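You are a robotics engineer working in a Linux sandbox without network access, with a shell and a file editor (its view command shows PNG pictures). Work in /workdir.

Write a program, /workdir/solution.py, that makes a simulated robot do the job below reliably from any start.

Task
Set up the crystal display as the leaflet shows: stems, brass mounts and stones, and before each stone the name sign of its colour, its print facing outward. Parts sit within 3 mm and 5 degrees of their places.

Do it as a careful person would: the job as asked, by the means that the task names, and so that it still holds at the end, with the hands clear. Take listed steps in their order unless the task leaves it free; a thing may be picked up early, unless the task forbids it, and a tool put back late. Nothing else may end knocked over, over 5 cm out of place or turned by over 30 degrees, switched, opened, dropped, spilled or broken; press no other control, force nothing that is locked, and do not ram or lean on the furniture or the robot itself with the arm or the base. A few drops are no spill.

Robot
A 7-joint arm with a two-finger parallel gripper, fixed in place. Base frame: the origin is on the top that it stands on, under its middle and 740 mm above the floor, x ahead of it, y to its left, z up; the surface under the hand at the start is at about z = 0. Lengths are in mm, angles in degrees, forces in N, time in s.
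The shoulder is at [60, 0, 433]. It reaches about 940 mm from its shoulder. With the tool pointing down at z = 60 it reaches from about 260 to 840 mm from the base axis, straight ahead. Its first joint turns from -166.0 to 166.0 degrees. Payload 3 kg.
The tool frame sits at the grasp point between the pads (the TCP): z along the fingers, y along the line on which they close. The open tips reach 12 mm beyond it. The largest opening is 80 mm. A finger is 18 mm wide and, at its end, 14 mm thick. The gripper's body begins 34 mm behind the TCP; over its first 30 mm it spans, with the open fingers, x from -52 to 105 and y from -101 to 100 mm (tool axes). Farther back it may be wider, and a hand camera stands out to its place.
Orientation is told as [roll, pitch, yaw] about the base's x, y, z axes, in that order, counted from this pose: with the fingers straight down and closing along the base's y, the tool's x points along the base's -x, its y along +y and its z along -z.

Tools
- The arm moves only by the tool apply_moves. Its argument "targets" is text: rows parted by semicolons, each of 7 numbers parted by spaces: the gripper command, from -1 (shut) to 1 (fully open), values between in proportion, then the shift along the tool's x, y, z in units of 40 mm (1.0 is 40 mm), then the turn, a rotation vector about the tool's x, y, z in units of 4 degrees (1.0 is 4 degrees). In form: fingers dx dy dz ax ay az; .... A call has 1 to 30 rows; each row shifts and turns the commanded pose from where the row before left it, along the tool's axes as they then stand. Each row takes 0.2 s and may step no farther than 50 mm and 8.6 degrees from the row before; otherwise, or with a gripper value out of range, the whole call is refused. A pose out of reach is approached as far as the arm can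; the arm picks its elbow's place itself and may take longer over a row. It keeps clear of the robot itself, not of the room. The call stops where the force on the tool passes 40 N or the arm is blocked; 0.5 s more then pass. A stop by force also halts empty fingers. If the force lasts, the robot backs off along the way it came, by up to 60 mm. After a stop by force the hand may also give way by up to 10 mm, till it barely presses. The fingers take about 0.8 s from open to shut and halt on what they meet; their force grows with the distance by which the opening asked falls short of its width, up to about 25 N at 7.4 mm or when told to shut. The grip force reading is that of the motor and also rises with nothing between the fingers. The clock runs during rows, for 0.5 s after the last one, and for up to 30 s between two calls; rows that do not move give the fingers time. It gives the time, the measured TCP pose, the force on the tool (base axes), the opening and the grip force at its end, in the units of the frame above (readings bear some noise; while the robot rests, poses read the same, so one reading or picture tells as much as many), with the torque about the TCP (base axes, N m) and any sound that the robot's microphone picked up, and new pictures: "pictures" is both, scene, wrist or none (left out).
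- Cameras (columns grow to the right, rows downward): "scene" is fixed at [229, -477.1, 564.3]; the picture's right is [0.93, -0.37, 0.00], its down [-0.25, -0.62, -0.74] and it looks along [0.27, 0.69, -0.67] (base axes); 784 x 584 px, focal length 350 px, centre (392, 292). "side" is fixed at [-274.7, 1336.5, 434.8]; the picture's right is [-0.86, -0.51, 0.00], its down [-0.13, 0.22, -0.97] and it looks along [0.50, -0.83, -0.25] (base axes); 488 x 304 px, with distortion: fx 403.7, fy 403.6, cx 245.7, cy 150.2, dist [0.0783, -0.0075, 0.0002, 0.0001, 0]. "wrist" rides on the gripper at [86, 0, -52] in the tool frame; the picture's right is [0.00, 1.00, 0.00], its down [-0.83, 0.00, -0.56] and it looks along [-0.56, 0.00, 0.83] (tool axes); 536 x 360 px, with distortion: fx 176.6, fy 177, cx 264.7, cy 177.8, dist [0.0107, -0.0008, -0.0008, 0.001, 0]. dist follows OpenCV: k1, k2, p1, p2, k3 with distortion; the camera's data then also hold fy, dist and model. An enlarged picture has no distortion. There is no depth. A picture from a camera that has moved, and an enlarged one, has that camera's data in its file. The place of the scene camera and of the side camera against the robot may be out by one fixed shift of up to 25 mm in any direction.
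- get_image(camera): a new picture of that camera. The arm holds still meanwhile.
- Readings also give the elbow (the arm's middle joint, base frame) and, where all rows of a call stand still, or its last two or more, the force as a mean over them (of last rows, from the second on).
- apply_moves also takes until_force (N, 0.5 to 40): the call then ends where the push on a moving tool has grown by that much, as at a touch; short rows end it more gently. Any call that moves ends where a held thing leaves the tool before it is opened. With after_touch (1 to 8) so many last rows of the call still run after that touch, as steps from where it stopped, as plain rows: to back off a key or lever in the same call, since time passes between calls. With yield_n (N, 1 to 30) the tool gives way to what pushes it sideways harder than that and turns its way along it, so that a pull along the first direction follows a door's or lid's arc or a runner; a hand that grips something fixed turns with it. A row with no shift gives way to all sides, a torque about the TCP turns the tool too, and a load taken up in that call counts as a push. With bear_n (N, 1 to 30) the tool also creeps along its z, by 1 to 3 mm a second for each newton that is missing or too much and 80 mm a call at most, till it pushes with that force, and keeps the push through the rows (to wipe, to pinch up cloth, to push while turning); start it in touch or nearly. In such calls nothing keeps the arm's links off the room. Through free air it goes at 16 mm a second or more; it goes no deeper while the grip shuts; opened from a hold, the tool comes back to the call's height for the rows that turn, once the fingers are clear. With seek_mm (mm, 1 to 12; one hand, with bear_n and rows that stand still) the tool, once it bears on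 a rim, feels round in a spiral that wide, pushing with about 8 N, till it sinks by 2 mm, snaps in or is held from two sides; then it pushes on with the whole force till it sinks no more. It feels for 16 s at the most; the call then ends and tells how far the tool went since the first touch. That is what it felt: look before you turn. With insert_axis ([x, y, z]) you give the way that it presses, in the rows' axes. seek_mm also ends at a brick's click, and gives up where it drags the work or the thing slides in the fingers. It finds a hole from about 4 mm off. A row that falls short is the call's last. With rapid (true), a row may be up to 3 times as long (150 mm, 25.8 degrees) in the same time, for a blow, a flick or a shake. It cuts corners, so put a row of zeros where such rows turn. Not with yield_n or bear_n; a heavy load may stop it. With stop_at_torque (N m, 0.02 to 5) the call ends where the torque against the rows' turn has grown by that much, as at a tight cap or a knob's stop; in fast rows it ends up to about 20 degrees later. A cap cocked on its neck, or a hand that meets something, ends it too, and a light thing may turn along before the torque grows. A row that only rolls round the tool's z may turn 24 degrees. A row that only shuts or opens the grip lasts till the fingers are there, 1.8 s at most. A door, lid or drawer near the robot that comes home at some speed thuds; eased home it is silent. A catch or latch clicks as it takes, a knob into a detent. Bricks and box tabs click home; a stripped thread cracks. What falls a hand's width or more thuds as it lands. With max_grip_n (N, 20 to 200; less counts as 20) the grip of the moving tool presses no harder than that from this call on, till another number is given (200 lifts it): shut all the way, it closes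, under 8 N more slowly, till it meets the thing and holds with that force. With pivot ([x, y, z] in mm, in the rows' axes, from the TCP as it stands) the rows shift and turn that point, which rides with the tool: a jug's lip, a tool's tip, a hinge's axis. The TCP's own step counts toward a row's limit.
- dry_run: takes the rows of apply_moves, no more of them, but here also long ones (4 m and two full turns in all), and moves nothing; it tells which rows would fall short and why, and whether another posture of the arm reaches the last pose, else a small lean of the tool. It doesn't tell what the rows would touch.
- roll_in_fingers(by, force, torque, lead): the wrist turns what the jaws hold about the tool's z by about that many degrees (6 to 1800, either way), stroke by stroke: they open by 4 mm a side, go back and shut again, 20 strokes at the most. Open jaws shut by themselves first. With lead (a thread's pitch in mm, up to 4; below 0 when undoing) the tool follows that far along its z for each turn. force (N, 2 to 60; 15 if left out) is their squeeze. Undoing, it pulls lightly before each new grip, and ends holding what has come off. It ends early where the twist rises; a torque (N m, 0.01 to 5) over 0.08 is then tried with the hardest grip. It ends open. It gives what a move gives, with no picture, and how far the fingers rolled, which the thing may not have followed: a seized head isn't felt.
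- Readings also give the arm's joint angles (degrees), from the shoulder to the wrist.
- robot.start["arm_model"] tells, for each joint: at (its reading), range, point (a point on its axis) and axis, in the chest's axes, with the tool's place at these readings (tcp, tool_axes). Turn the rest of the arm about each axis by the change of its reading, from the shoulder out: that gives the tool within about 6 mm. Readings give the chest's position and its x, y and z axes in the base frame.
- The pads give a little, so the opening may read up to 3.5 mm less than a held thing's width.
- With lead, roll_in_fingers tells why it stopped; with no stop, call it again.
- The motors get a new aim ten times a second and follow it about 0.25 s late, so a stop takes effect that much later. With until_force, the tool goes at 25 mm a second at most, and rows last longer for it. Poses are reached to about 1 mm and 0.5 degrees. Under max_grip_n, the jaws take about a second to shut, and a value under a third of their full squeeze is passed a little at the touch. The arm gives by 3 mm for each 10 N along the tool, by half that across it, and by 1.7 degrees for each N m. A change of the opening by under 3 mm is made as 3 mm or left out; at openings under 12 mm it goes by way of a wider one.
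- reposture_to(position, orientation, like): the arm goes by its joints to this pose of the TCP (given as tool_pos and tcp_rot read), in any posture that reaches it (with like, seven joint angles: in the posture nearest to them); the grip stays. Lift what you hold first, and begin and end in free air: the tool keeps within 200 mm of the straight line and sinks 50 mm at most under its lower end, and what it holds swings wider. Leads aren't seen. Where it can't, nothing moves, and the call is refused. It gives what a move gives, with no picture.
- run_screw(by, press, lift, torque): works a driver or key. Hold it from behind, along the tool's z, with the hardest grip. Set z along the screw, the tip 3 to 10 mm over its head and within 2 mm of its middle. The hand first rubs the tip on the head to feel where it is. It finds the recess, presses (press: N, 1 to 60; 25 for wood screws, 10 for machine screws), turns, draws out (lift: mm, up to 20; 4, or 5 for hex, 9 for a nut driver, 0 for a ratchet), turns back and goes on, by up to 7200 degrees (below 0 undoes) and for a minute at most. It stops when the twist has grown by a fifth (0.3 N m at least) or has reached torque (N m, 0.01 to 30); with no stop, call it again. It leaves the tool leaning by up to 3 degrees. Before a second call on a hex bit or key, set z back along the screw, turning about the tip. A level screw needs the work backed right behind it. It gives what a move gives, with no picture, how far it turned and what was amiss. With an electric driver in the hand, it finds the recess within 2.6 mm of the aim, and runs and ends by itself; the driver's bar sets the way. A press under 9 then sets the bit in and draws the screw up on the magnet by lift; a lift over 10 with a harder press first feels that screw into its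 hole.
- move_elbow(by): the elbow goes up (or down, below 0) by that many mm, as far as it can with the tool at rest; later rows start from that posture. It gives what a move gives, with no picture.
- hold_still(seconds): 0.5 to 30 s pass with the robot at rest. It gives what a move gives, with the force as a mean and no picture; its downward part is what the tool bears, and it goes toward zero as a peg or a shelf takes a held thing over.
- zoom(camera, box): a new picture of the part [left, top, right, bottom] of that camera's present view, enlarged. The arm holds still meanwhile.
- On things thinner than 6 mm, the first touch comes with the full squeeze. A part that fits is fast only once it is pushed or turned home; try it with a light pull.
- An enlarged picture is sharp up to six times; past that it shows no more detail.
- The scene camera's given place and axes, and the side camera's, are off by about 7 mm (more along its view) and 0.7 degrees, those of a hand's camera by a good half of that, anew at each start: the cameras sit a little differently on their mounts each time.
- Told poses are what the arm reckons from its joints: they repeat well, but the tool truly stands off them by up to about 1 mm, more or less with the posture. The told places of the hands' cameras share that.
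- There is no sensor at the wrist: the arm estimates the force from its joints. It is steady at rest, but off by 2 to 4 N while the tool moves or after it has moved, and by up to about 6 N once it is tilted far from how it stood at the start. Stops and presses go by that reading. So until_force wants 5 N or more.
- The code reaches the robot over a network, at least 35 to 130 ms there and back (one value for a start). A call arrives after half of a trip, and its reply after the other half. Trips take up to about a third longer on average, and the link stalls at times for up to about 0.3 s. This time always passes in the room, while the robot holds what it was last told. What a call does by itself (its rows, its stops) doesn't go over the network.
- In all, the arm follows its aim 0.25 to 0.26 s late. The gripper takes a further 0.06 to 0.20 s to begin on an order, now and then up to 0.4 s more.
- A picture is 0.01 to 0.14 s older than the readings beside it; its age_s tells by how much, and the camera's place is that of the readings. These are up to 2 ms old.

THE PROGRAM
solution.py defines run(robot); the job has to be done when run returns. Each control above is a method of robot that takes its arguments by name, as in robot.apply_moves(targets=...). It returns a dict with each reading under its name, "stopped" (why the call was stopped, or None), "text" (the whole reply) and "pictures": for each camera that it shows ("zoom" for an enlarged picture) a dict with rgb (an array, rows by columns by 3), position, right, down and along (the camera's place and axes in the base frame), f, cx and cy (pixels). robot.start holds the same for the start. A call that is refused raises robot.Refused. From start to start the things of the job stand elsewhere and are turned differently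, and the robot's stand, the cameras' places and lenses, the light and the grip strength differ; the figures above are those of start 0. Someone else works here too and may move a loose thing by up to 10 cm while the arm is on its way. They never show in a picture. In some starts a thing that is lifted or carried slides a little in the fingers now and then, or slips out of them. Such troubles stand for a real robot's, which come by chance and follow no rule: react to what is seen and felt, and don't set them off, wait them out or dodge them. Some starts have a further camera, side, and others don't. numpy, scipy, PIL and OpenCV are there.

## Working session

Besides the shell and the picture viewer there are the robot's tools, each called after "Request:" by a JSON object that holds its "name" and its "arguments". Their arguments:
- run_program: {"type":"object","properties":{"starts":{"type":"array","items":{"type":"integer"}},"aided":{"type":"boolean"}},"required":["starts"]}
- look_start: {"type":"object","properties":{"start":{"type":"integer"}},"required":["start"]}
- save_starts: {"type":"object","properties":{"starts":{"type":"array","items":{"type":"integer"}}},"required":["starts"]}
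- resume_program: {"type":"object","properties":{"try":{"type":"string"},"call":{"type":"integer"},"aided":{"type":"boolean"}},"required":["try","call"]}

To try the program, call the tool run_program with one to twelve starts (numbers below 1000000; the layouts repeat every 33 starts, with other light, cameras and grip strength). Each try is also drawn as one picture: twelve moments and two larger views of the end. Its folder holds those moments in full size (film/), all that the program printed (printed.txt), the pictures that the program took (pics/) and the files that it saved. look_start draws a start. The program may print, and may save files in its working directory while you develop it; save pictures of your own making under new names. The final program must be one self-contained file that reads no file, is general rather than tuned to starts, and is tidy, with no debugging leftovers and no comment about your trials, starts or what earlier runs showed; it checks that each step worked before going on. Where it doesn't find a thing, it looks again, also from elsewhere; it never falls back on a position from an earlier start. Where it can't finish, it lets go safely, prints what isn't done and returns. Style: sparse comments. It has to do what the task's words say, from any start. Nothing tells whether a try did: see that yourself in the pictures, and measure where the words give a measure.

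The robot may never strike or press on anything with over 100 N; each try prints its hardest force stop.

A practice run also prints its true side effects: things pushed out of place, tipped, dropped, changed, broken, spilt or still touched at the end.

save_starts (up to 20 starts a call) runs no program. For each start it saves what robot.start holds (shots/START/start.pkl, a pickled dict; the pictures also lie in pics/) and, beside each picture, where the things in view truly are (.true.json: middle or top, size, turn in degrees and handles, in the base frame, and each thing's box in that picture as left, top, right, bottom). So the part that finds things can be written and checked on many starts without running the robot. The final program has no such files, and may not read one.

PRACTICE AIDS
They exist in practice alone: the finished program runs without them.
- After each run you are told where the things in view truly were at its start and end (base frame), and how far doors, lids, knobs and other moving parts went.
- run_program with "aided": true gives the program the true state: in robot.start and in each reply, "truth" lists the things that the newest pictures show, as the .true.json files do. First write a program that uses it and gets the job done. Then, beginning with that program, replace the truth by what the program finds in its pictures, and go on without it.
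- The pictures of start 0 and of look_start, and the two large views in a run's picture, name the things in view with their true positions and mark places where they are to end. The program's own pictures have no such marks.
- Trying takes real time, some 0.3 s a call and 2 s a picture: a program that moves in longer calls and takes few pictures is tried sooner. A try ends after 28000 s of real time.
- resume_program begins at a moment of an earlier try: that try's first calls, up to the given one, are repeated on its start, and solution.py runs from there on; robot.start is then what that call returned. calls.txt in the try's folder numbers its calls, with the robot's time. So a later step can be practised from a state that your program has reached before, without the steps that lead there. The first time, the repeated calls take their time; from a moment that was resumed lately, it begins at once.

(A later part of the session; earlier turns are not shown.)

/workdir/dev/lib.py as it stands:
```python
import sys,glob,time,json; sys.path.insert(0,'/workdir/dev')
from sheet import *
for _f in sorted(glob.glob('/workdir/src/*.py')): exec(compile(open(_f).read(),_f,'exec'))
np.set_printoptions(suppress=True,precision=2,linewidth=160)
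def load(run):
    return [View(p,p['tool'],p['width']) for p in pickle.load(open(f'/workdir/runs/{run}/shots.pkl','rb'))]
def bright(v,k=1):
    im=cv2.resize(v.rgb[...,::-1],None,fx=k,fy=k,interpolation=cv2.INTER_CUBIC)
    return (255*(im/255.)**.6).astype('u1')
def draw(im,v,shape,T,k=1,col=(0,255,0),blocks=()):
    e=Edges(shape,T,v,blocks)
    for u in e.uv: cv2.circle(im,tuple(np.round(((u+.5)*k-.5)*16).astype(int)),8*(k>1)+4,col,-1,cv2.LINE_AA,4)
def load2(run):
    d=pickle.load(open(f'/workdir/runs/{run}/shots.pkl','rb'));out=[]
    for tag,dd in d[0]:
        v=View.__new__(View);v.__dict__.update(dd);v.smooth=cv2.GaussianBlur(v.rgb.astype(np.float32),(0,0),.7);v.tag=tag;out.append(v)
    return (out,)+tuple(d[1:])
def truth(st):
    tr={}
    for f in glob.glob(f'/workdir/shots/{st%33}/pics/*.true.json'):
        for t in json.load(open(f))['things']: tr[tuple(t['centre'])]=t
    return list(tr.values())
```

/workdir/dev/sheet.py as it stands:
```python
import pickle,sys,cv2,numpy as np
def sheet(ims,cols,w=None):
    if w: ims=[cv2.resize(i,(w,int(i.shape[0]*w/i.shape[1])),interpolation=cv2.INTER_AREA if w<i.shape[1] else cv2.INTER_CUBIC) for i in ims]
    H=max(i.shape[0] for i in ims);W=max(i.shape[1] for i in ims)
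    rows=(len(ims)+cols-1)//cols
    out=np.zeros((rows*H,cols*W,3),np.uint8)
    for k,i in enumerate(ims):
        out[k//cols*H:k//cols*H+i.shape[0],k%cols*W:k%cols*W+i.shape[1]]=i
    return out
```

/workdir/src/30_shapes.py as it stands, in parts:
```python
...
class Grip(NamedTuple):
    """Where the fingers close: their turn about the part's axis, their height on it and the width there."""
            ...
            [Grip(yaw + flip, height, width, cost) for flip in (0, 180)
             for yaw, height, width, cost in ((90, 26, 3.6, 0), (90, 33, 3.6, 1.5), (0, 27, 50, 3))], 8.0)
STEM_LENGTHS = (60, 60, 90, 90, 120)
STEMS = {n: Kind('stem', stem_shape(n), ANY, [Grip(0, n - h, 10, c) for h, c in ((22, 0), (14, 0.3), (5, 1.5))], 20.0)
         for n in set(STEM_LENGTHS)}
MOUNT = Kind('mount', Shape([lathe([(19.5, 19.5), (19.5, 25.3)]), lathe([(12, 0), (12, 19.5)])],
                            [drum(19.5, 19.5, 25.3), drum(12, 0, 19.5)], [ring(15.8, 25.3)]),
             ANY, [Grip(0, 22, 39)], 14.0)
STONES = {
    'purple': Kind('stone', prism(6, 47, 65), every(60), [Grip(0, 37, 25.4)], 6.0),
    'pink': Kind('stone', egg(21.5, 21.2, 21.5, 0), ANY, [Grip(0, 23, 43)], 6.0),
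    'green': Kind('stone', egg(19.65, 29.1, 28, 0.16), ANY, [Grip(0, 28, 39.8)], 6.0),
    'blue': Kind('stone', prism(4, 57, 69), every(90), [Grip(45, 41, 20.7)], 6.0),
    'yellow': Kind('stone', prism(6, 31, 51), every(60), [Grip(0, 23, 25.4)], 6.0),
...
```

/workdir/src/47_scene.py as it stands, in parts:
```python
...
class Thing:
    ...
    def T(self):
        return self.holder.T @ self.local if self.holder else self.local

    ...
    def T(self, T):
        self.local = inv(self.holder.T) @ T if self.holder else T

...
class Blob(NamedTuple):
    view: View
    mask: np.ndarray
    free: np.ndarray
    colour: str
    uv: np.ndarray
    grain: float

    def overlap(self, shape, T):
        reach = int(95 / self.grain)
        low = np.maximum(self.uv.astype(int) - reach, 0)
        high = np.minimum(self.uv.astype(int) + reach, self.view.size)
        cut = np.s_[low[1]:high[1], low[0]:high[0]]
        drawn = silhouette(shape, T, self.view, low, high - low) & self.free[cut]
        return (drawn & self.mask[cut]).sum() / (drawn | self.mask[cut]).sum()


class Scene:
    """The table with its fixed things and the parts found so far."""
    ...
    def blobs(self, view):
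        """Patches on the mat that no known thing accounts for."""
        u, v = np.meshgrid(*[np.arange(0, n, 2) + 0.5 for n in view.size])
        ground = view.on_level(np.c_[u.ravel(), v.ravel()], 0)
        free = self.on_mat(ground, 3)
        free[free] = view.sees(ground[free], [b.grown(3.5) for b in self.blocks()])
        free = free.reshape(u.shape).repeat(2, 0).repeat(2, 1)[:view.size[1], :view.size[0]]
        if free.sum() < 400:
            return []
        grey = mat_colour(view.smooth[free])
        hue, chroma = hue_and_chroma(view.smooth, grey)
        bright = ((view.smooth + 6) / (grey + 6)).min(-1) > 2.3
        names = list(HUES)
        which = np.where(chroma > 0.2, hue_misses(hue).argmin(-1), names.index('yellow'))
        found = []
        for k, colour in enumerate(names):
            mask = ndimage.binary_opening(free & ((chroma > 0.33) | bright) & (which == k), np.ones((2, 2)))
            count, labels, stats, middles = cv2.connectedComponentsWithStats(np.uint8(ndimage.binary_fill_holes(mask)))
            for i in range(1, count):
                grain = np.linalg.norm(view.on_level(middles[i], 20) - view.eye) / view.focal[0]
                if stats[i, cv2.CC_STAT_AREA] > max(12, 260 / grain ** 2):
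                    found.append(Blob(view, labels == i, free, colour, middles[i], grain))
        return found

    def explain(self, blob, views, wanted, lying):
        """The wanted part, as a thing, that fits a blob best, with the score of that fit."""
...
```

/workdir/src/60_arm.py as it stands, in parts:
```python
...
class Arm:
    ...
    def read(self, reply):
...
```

View /workdir/start0/pics/000_scene.png

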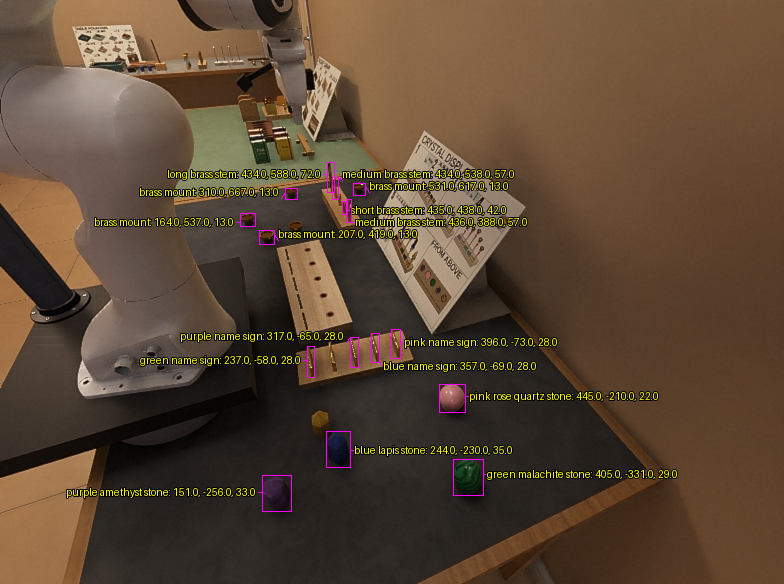

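```bash
cd /workdir && grep -v '^$' runs/009_start17/printed.txt | cut -c1-170 | sed -n '1,200p' | grep -v '^   hop' | awk 'NR>38 && NR<150'
```

```text
stem [np.float64(-10.1), np.float64(18.5), np.float64(2.7)]
stem [np.float64(31.1), np.float64(18.4), np.float64(2.3)]
   fit#13 count_signs SIGN_RACK score 0.83 seen 0.88 d [-1.59  0.49  0.  ] [0.   0.   0.57]
lettering 0.361 [161. 127.  21. 107.  77.]
lettering 0.355 [120.  48. 100. 174.   2.]
lettering 0.343 [  6.  66. 146.  60. 116.]
lettering 0.521 [ 38. 109. 103.  17. 159.]
lettering 0.094 [ 77.   5. 143. 131.  45.]
[[161. 127.  21. 107.  77.]
 [120.  48. 100. 174.   2.]
 [  6.  66. 146.  60. 116.]
 [ 38. 109. 103.  17. 159.]
 [ 77.   5. 143. 131.  45.]]
blob purple 0.79 purple stone [ 495.1 -475.6    0. ] 49
blob blue 0.72 blue stone [ 344.7 -330.1    0. ] 54
blob yellow 0.73 yellow stone [ 339.9 -171.5    0. ] 23
blob green 0.72 green stone [ 609.3 -269.4    0. ] -1
blob pink 0.42 pink stone [ 806.9 -235.4    0. ] -7
blob yellow 0.10 yellow stone [ 798.4 -238.     0. ] 21
blob yellow 0.74 mount [398.4 102.   -0. ] 0
blob yellow 0.82 mount [441.1  35.6  -0. ] 1
blob yellow 0.76 mount [179.  137.1  -0. ] 0
blob yellow 0.65 mount [351.  343.2  -0. ] 1
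blob yellow 0.69 mount [127.8 404.2  -0. ] 0
PLAN green sign (np.float64(2.0), Grip(yaw=270, height=26, width=3.6, cost=0), 10)
   slide [0. 0. 0.]  miss [0. 0. 0.] F [ 0.4 -1.8 -1.1] w 17.8  
   fit#24 locate SIGN.shape score 0.79 seen 0.63 d [-0.63 -0.81 -0.  ] [0.   0.   0.41]
   slide [ -0.92  -0.29 -39.91] {'until_force': 12} miss [-0.88  0.29  0.61] F [ 0.  -0.3  0.6] w 17.8  
   fit#25 locate SIGN.shape score 0.78 seen 0.92 d [ 0.26  0.31 -0.  ] [0.   0.   0.04]
   slide [ -2.69   3.62 -30.4 ] {'until_force': 12} miss [-0.01  0.08 -0.8 ] F [ 1.5 -0.9 -0.8] w 17.8  
   slide [0. 0. 0.]  miss [-0.1  0.   0. ] F [ 1.5 -0.5 -1.5] w 4.1  
   slide [ 0.  0. 14.]  miss [0.6 0.6 0.3] F [ 2.8 -1.1 -1.6] w 4.1  
   slide [-0.6 -0.6 69.7]  miss [-0.8  0.  -0.2] F [-0.7 -1.8 -0.5] w 4.1  
   fit#26 check_hold SIGN.shape score 0.79 seen 0.71 d [ 0.19 -0.31  0.06] [ 0.21 -0.12 -0.51]
   fit#26 check_seat BASE score 0.96 seen 0.33 d [-0.63  0.08  0.17] [0.   0.   0.01]
   slide [ -5.66   5.13 -39.1 ] {'until_force': 10} miss [-0.04  0.47  0.4 ] F [ 0.9 -1.9 -1.3] w 4.1  
   fit#27 check_hold SIGN.shape score 0.70 seen 0.69 d [0.19 0.52 0.03] [-0.04  0.1  -0.72]
   fit#27 check_seat BASE score 0.95 seen 0.20 d [-0.04  0.03 -0.31] [ 0.    0.   -0.02]
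   slide [ -0.24  -0.9  -17.71] {'until_force': 10} miss [-0.26  0.1  -0.89] F [-0.6 -1.4  0.6] w 4.1  
   fit#28 check_hold SIGN.shape score 0.79 seen 0.70 d [ 0.24 -0.23 -0.34] [-0.28 -0.05  0.94]
   fit#28 check_seat BASE score 0.88 seen 0.14 d [0.13 0.   0.15] [ 0.    0.   -0.04]
   slide [ 0.67 -0.04 -2.84] {'until_force': 10} miss [ 0.23 -0.26  0.64] F [-0.6 -2.2  1.1] w 4.1  
   slide [ -0.23   0.26 -16.14] {'until_force': 8} miss [-0.07 -0.16  6.64] F [ 0.7 -1.5 -0.8] w 4.1 stopped in row 8: the force on the tool changed by as much as was ask
sunk 7.353661531002285 [-0.09  0.04  0.65]
   slide [  0.   0. -10.] {'until_force': 20} miss [0.1 0.1 9.9] F [-0.4 -1.4  5.1] w 4.1 stopped in row 4: the force on the tool changed by as much as was asked; the com
pressed 7.453661531002286
   slide [0. 0. 0.]  miss [-0.1  0.   0. ] F [ 0.6 -2.6  0.5] w 11.9  
   slide [ 4.06 -3.83 30.69]  miss [ 0.04 -0.17  0.41] F [-0.3 -0.9 -0.6] w 11.9  
   slide [-0.04  0.17 29.59]  miss [-0.16  0.03 -0.89] F [ 1.1 -0.4 -0.1] w 11.9  
   fit#29 put SIGN.shape score 0.79 seen 0.64 d [-0.46 -0.3   0.56] [ 0.42 -0.04 -0.  ]
placed green sign [-0.45  0.19  1.1 ]
PLAN 120 mm stem (np.float64(1.6), Grip(yaw=0, height=98, width=10, cost=0), 10)
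   slide [0. 0. 0.]  miss [ 0.  -0.1  0. ] F [ 1.1 -0.5  0. ] w 24.0  
   fit#30 locate STEMS[120].sha score 0.71 seen 0.78 d [ 0.32 -0.54 -0.  ] [0.   0.   0.03]
   slide [  0.79  -0.93 -20.35] {'until_force': 12} miss [ 0.81 -1.07 -0.55] F [ 1.  -0.7  0.6] w 24.0  
   fit#31 locate STEMS[120].sha score 0.72 seen 0.79 d [-0.01 -0.29  0.  ] [ 0.    0.   -0.02]
   slide [ -2.72  -6.33 -41.2 ] {'until_force': 12} miss [-0.28  0.83  0.4 ] F [ 0.5 -2.1  0.3] w 24.0  
   slide [0. 0. 0.]  miss [-0.1 -0.3 -0.1] F [ 0.2 -2.   0.4] w 10.0  
   slide [ 0.  0. 31.]  miss [ 0.3 -0.2 -0.2] F [ 0.6 -1.3 -0.3] w 10.0  
   slide [-0.3  0.2 50.2]  miss [-0.5  0.3 -0.3] F [ 2. -2.  0.] w 10.0  
   fit#32 check_hold STEMS[120].sha score 0.76 seen 0.77 d [-0.25 -0.06  0.3 ] [ 0.06 -0.28  0.06]
   fit#32 check_seat BASE score 0.93 seen 0.61 d [0.11 0.03 0.39] [ 0.    0.   -0.02]
   slide [  0.61   0.78 -38.75] {'until_force': 10} miss [0.59 0.32 0.35] F [ 0.4 -0.9 -0.6] w 10.0  
   fit#33 check_hold STEMS[120].sha score 0.77 seen 0.77 d [-0.    0.16  0.08] [-0.15  0.07 -0.16]
   fit#33 check_seat BASE score 0.94 seen 0.54 d [-0.02 -0.14 -0.24] [ 0.    0.   -0.01]
   slide [ -0.65  -0.51 -17.52] {'until_force': 10} miss [0.25 0.71 0.32] F [ 0.1 -1.5 -0.4] w 10.0  
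   fit#34 check_hold STEMS[120].sha score 0.75 seen 0.77 d [-0.15 -0.21 -0.08] [-0.02 -0.05 -0.03]
   fit#34 check_seat BASE score 0.93 seen 0.49 d [0.13 0.07 0.01] [0. 0. 0.]
   slide [-0.25 -0.42 -3.86] {'until_force': 10} miss [-0.85  0.12  0.06] F [-1.8 -1.3 -0.3] w 10.0  
   slide [  0.85  -0.12 -27.56] {'until_force': 8} miss [ 0.05 -0.08  7.76] F [ 2.3 -0.4  1.2] w 10.0 stopped in row 12: the force on the tool changed by as much as was a
sunk 18.243706151827126 [-0.04 -0.01  1.76]
   slide [  0.   0. -10.] {'until_force': 20} miss [ 1.2 -0.3 10.1] F [ 3.  -0.7 -0.2] w 10.0 stopped in row 4: the force on the tool changed by as much as was asked; the
pressed 18.13910093945141
   slide [0. 0. 0.]  miss [-1.2  0.   0.2] F [ 2.3 -0.3 -0.3] w 18.1  
   slide [ 7.3  -0.01 41.39]  miss [ 0.3   0.51 -0.39] F [ 0.3 -0.9  0.9] w 18.1  
   slide [-0.3  -0.51 20.39]  miss [ 0.1  -0.69 -0.09] F [ 0.1 -2.1  0.4] w 18.1  
   fit#35 put STEMS[120].sha score 0.74 seen 0.81 d [-0.16 -0.03 -0.9 ] [ 0.05 -0.2   0.  ]
placed 120 mm stem [ 0.05 -0.02  0.96]
PLAN mount (np.float64(1.4), Grip(yaw=0, height=22, width=39, cost=0.0), 10)
   slide [0. 0. 0.]  miss [ 0.1  0.  -0.2] F [ 0.  -2.   0.5] w 52.9  
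   fit#36 locate MOUNT.shape score 0.74 seen 1.00 d [-0.22  0.47 -0.  ] [ 0.    0.   -0.43]
   slide [ -0.14   0.46 -59.57] {'until_force': 12} miss [-0.26  0.04  0.27] F [ 1.8 -1.4  1.5] w 52.9  
   fit#37 locate MOUNT.shape score 0.61 seen 1.00 d [-0.38 -0.18 -0.  ] [ 0.    0.   -0.02]
   slide [ -4.59  -1.37 -26.5 ] {'until_force': 12} miss [ 0.39 -0.63  0.3 ] F [-0.1 -2.6  0.2] w 52.9  
   slide [0. 0. 0.]  miss [-0.1  0.3  0. ] F [ 0.1 -1.5 -0.1] w 37.8  
   slide [ 0.  0. 11.]  miss [-0.1  0.  -0.5] F [ 0.4 -4.  -0.1] w 37.8  
   slide [ 0.1  0.  80.5]  miss [-0.3 -0.5  0.3] F [ 1.4 -0.8  0.4] w 37.8  
   fit#38 check_hold MOUNT.shape score 0.60 seen 0.89 d [-0.35 -0.17 -0.03] [0.12 0.38 0.15]
   fit#38 check_seat BASE score 0.95 seen 0.42 d [0.02 0.02 0.24] [ 0.    0.   -0.02]
   fit#38 check_seat STEMS[120].sha score 0.76 seen 0.81 d [-0.34 -0.14 -0.  ] [ 0.08 -0.33 -0.  ]
   slide [ -0.91  -0.24 -19.5 ] {'until_force': 10} miss [ 0.51 -0.16  0.7 ] F [ 1.1 -0.6  1.1] w 37.8  
   fit#39 check_hold MOUNT.shape score 0.59 seen 0.89 d [ 0.18 -0.04  0.26] [0.06 0.03 0.05]
   fit#39 check_seat BASE score 0.95 seen 0.40 d [-0.23 -0.04 -0.13] [0.   0.   0.01]
   fit#39 check_seat STEMS[120].sha score 0.72 seen 0.82 d [-0.05 -0.05 -0.  ] [-0.01 -0.07 -0.  ]
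   slide [ -0.59   0.14 -17.6 ] {'until_force': 10} miss [-0.31 -0.44 -0.4 ] F [ 0.6 -1.8 -0.3] w 37.8  
   fit#40 check_hold MOUNT.shape score 0.56 seen 0.89 d [-0.2   0.1   0.02] [ 0.04 -0.02  0.07]
   fit#40 check_seat BASE score 0.95 seen 0.34 d [ 0.14 -0.05 -0.35] [0. 0. 0.]
   fit#40 check_seat STEMS[120].sha score 0.69 seen 0.58 d [0.28 0.07 0.  ] [-0.08  0.24  0.  ]
   slide [ 0.91  0.48 -3.39] {'until_force': 10} miss [-0.01  0.62 -0.21] F [ 0.1 -3.  -0.2] w 37.8  
   slide [  0.07  -0.62 -21.29] {'until_force': 8} miss [-0.57 -0.18  8.99] F [ 1.6 -0.9  1.7] w 37.8 stopped in row 8: the force on the tool changed by as much as was as
sunk 11.008146737684651 [-0.44 -0.45  2.99]
   slide [  0.   0. -10.] {'until_force': 20} miss [ 1.1 -0.3 10.2] F [ 1.1 -2.1 -0.2] w 37.8 stopped in row 5: the force on the tool changed by as much as was asked; the
pressed 10.81115880775354
   slide [0. 0. 0.]  miss [-0.5  0.2 -0.1] F [ 1.3 -2.4  0.1] w 46.7  
   slide [ 4.62  0.18 25.93]  miss [ 0.08 -0.08 -0.33] F [ 1.2 -1.8  0.1] w 46.7  
   slide [-0.08  0.08 20.33]  miss [-0.92 -0.08  0.77] F [ 0.8 -1.2  0. ] w 46.7  
   fit#41 put MOUNT.shape score 0.66 seen 1.00 d [ 0.04 -0.   -0.45] [-0.01 -0.61 -0.07]
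placed mount [0.15 0.08 2.74]
PLAN green stone (np.float64(1.7), Grip(yaw=0, height=28, width=39.8, cost=0.0), 10)
   slide [0. 0. 0.]  miss [ 0.1  0.  -0.1] F [ 0.9 -1.3  0. ] w 53.7  
   fit#42 locate STONES["green" score 0.66 seen 1.00 d [-0.16  0.35  0.  ] [0.   0.   1.07]
```

View /workdir/runs/009_start17/film.png

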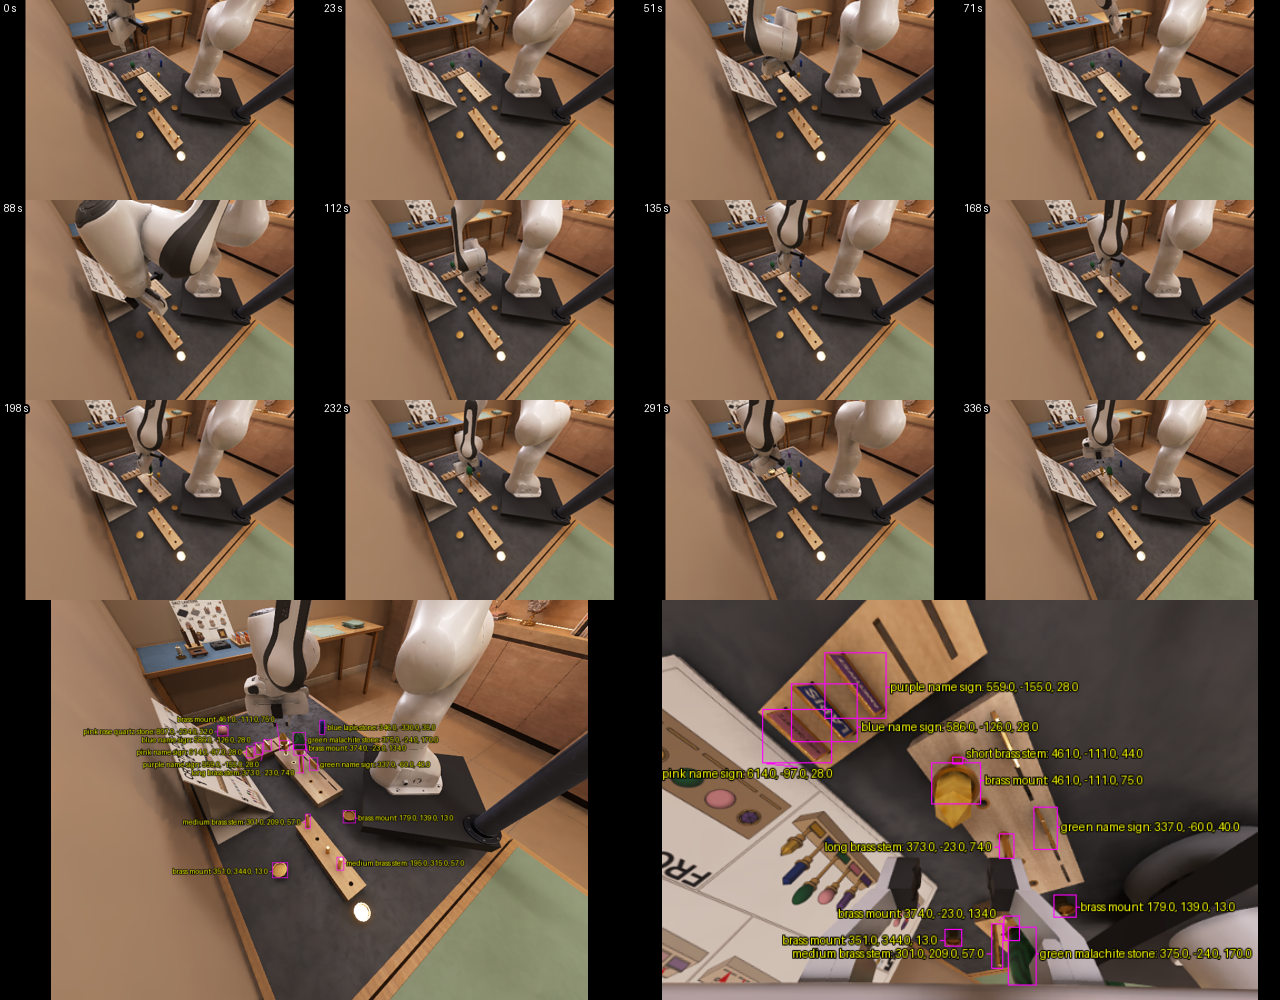

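```bash
cd /workdir && python - <<'E'
import re
def sub(f,a,b,n=1):
    s=open(f).read(); assert a in s,(f,a); open(f,'w').write(s.replace(a,b) if n==0 else s.replace(a,b,n))
f='src/30_shapes.py'
sub(f,"(0, 27, 50, 3))], 8.0)","(0, 27, 50, 3))], 7.6)")
sub(f,"(5, 1.5))], 20.0)","(5, 1.5))], 18.3)")
sub(f,"[Grip(0, 22, 39)], 14.0)","[Grip(0, 22, 39)], 11.0)")
sub(f,"], 6.0),","], 5.5),",0)
f='src/47_scene.py'
sub(f,"""    mask: np.ndarray
    free: np.ndarray
""","""    mask: np.ndarray
    filled: np.ndarray
    free: np.ndarray
""")
sub(f,"return (drawn & self.mask[cut]).sum() / (drawn | self.mask[cut]).sum()",
"""hits = (drawn & self.mask[cut]).sum() * 0.4 + (drawn & self.filled[cut]).sum() * 0.6
        return hits / max((drawn | self.mask[cut]).sum(), 1)""")
sub(f,"""        found = []
        for k, colour in enumerate(names):
            mask = ndimage.binary_opening(free & ((chroma > 0.33) | bright) & (which == k), np.ones((2, 2)))
""","""        filled = ndimage.binary_fill_holes(free & ((chroma > 0.33) | bright))
        found = []
        for k, colour in enumerate(names):
            mask = ndimage.binary_opening(filled & (which == k), np.ones((2, 2)))
""")
sub(f,"""found.append(Blob(view, labels == i, free, colour, middles[i], grain))
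        return found""","""found.append(Blob(view, labels == i, filled, free, colour, middles[i], grain))
        return sorted(found, key=lambda b: -b.mask.sum() * b.grain ** 2)""")
E
cat > dev/t10.py <<'E'
from lib import *
V,err,sc,F=load2('009_start17')
S=Scene(V[:11])
for n in range(14,24):
    v=V[n]
    for b in S.blobs(v):
        s,t=S.explain(b,[v],[(MOUNT,None)]+[(k,c) for c,k in STONES.items()],False)
        print(n,b.colour,b.mask.sum(),'%.2f'%s,t,t.T[:3,3])
ims=[cv2.resize(bright(V[n]),(400,270)) for n in range(14,22)]
cv2.imwrite('/tmp/a.png',np.vstack([np.hstack(ims[:4]),np.hstack(ims[4:])]))
E
cd dev && python t10.py
```

```text
14 purple 3670 0.79 purple stone [ 495.13 -475.55    0.  ]
15 blue 5729 0.72 blue stone [ 344.66 -330.14    0.  ]
16 yellow 9233 0.73 yellow stone [ 339.88 -171.45    0.  ]
17 green 6321 0.72 green stone [ 609.34 -269.4     0.  ]
18 pink 6736 0.72 pink stone [ 806.92 -235.38    0.  ]
18 yellow 4206 0.17 mount [ 807.25 -237.72   -0.  ]
19 yellow 7036 0.74 mount [398.4  102.04  -0.  ]
19 yellow 6945 0.82 mount [441.11  35.55  -0.  ]
20 yellow 6968 0.73 mount [398.45 102.13  -0.  ]
20 yellow 6875 0.81 mount [441.15  35.64  -0.  ]
21 yellow 6211 0.76 mount [178.98 137.09  -0.  ]
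22 yellow 6250 0.65 mount [350.99 343.18  -0.  ]
23 yellow 9896 0.21 yellow stone [126.4  407.12   0.  ]
```

View /tmp/a.png

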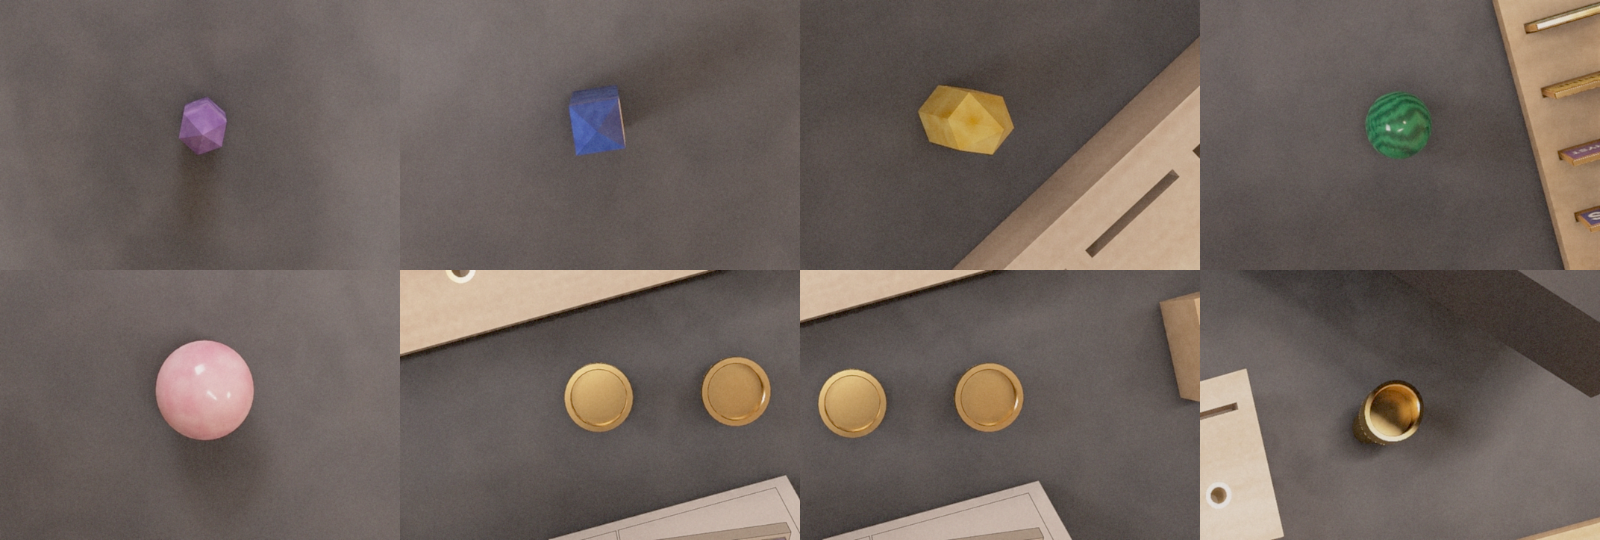

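```bash
cd /workdir/dev && cat > t10.py <<'E'
from lib import *
V,err,sc,F=load2('009_start17')
S=Scene(V[:11])
print([t.T[:3,3] for t in S.things],[T[:3,3] for T in sc['things']])
v=V[23];im=bright(v)
for b in S.blobs(v):
    s,t=S.explain(b,[v],[(MOUNT,None)],False);print(s,t.T[:3,3]);im2=im.copy();im2[b.mask]=(0,0,255);im2[~b.free]//=2
cv2.imwrite('/tmp/a.png',np.hstack([im,im2]))
E
python t10.py
```

```text
[array([580.18,   9.29,   0.  ]), array([358.83, -34.81,   0.  ]), array([229.05, 276.9 ,   0.  ]), array([ 558.56, -155.56,    0.  ])] [array([582.  ,  12.96,   0.  ]), array([360.25, -36.08,   0.37]), array([229.98, 279.19,   0.  ]), array([ 558.27, -154.28,    0.  ])]
0.09633369316785083 [123.36 417.53  -0.  ]
```

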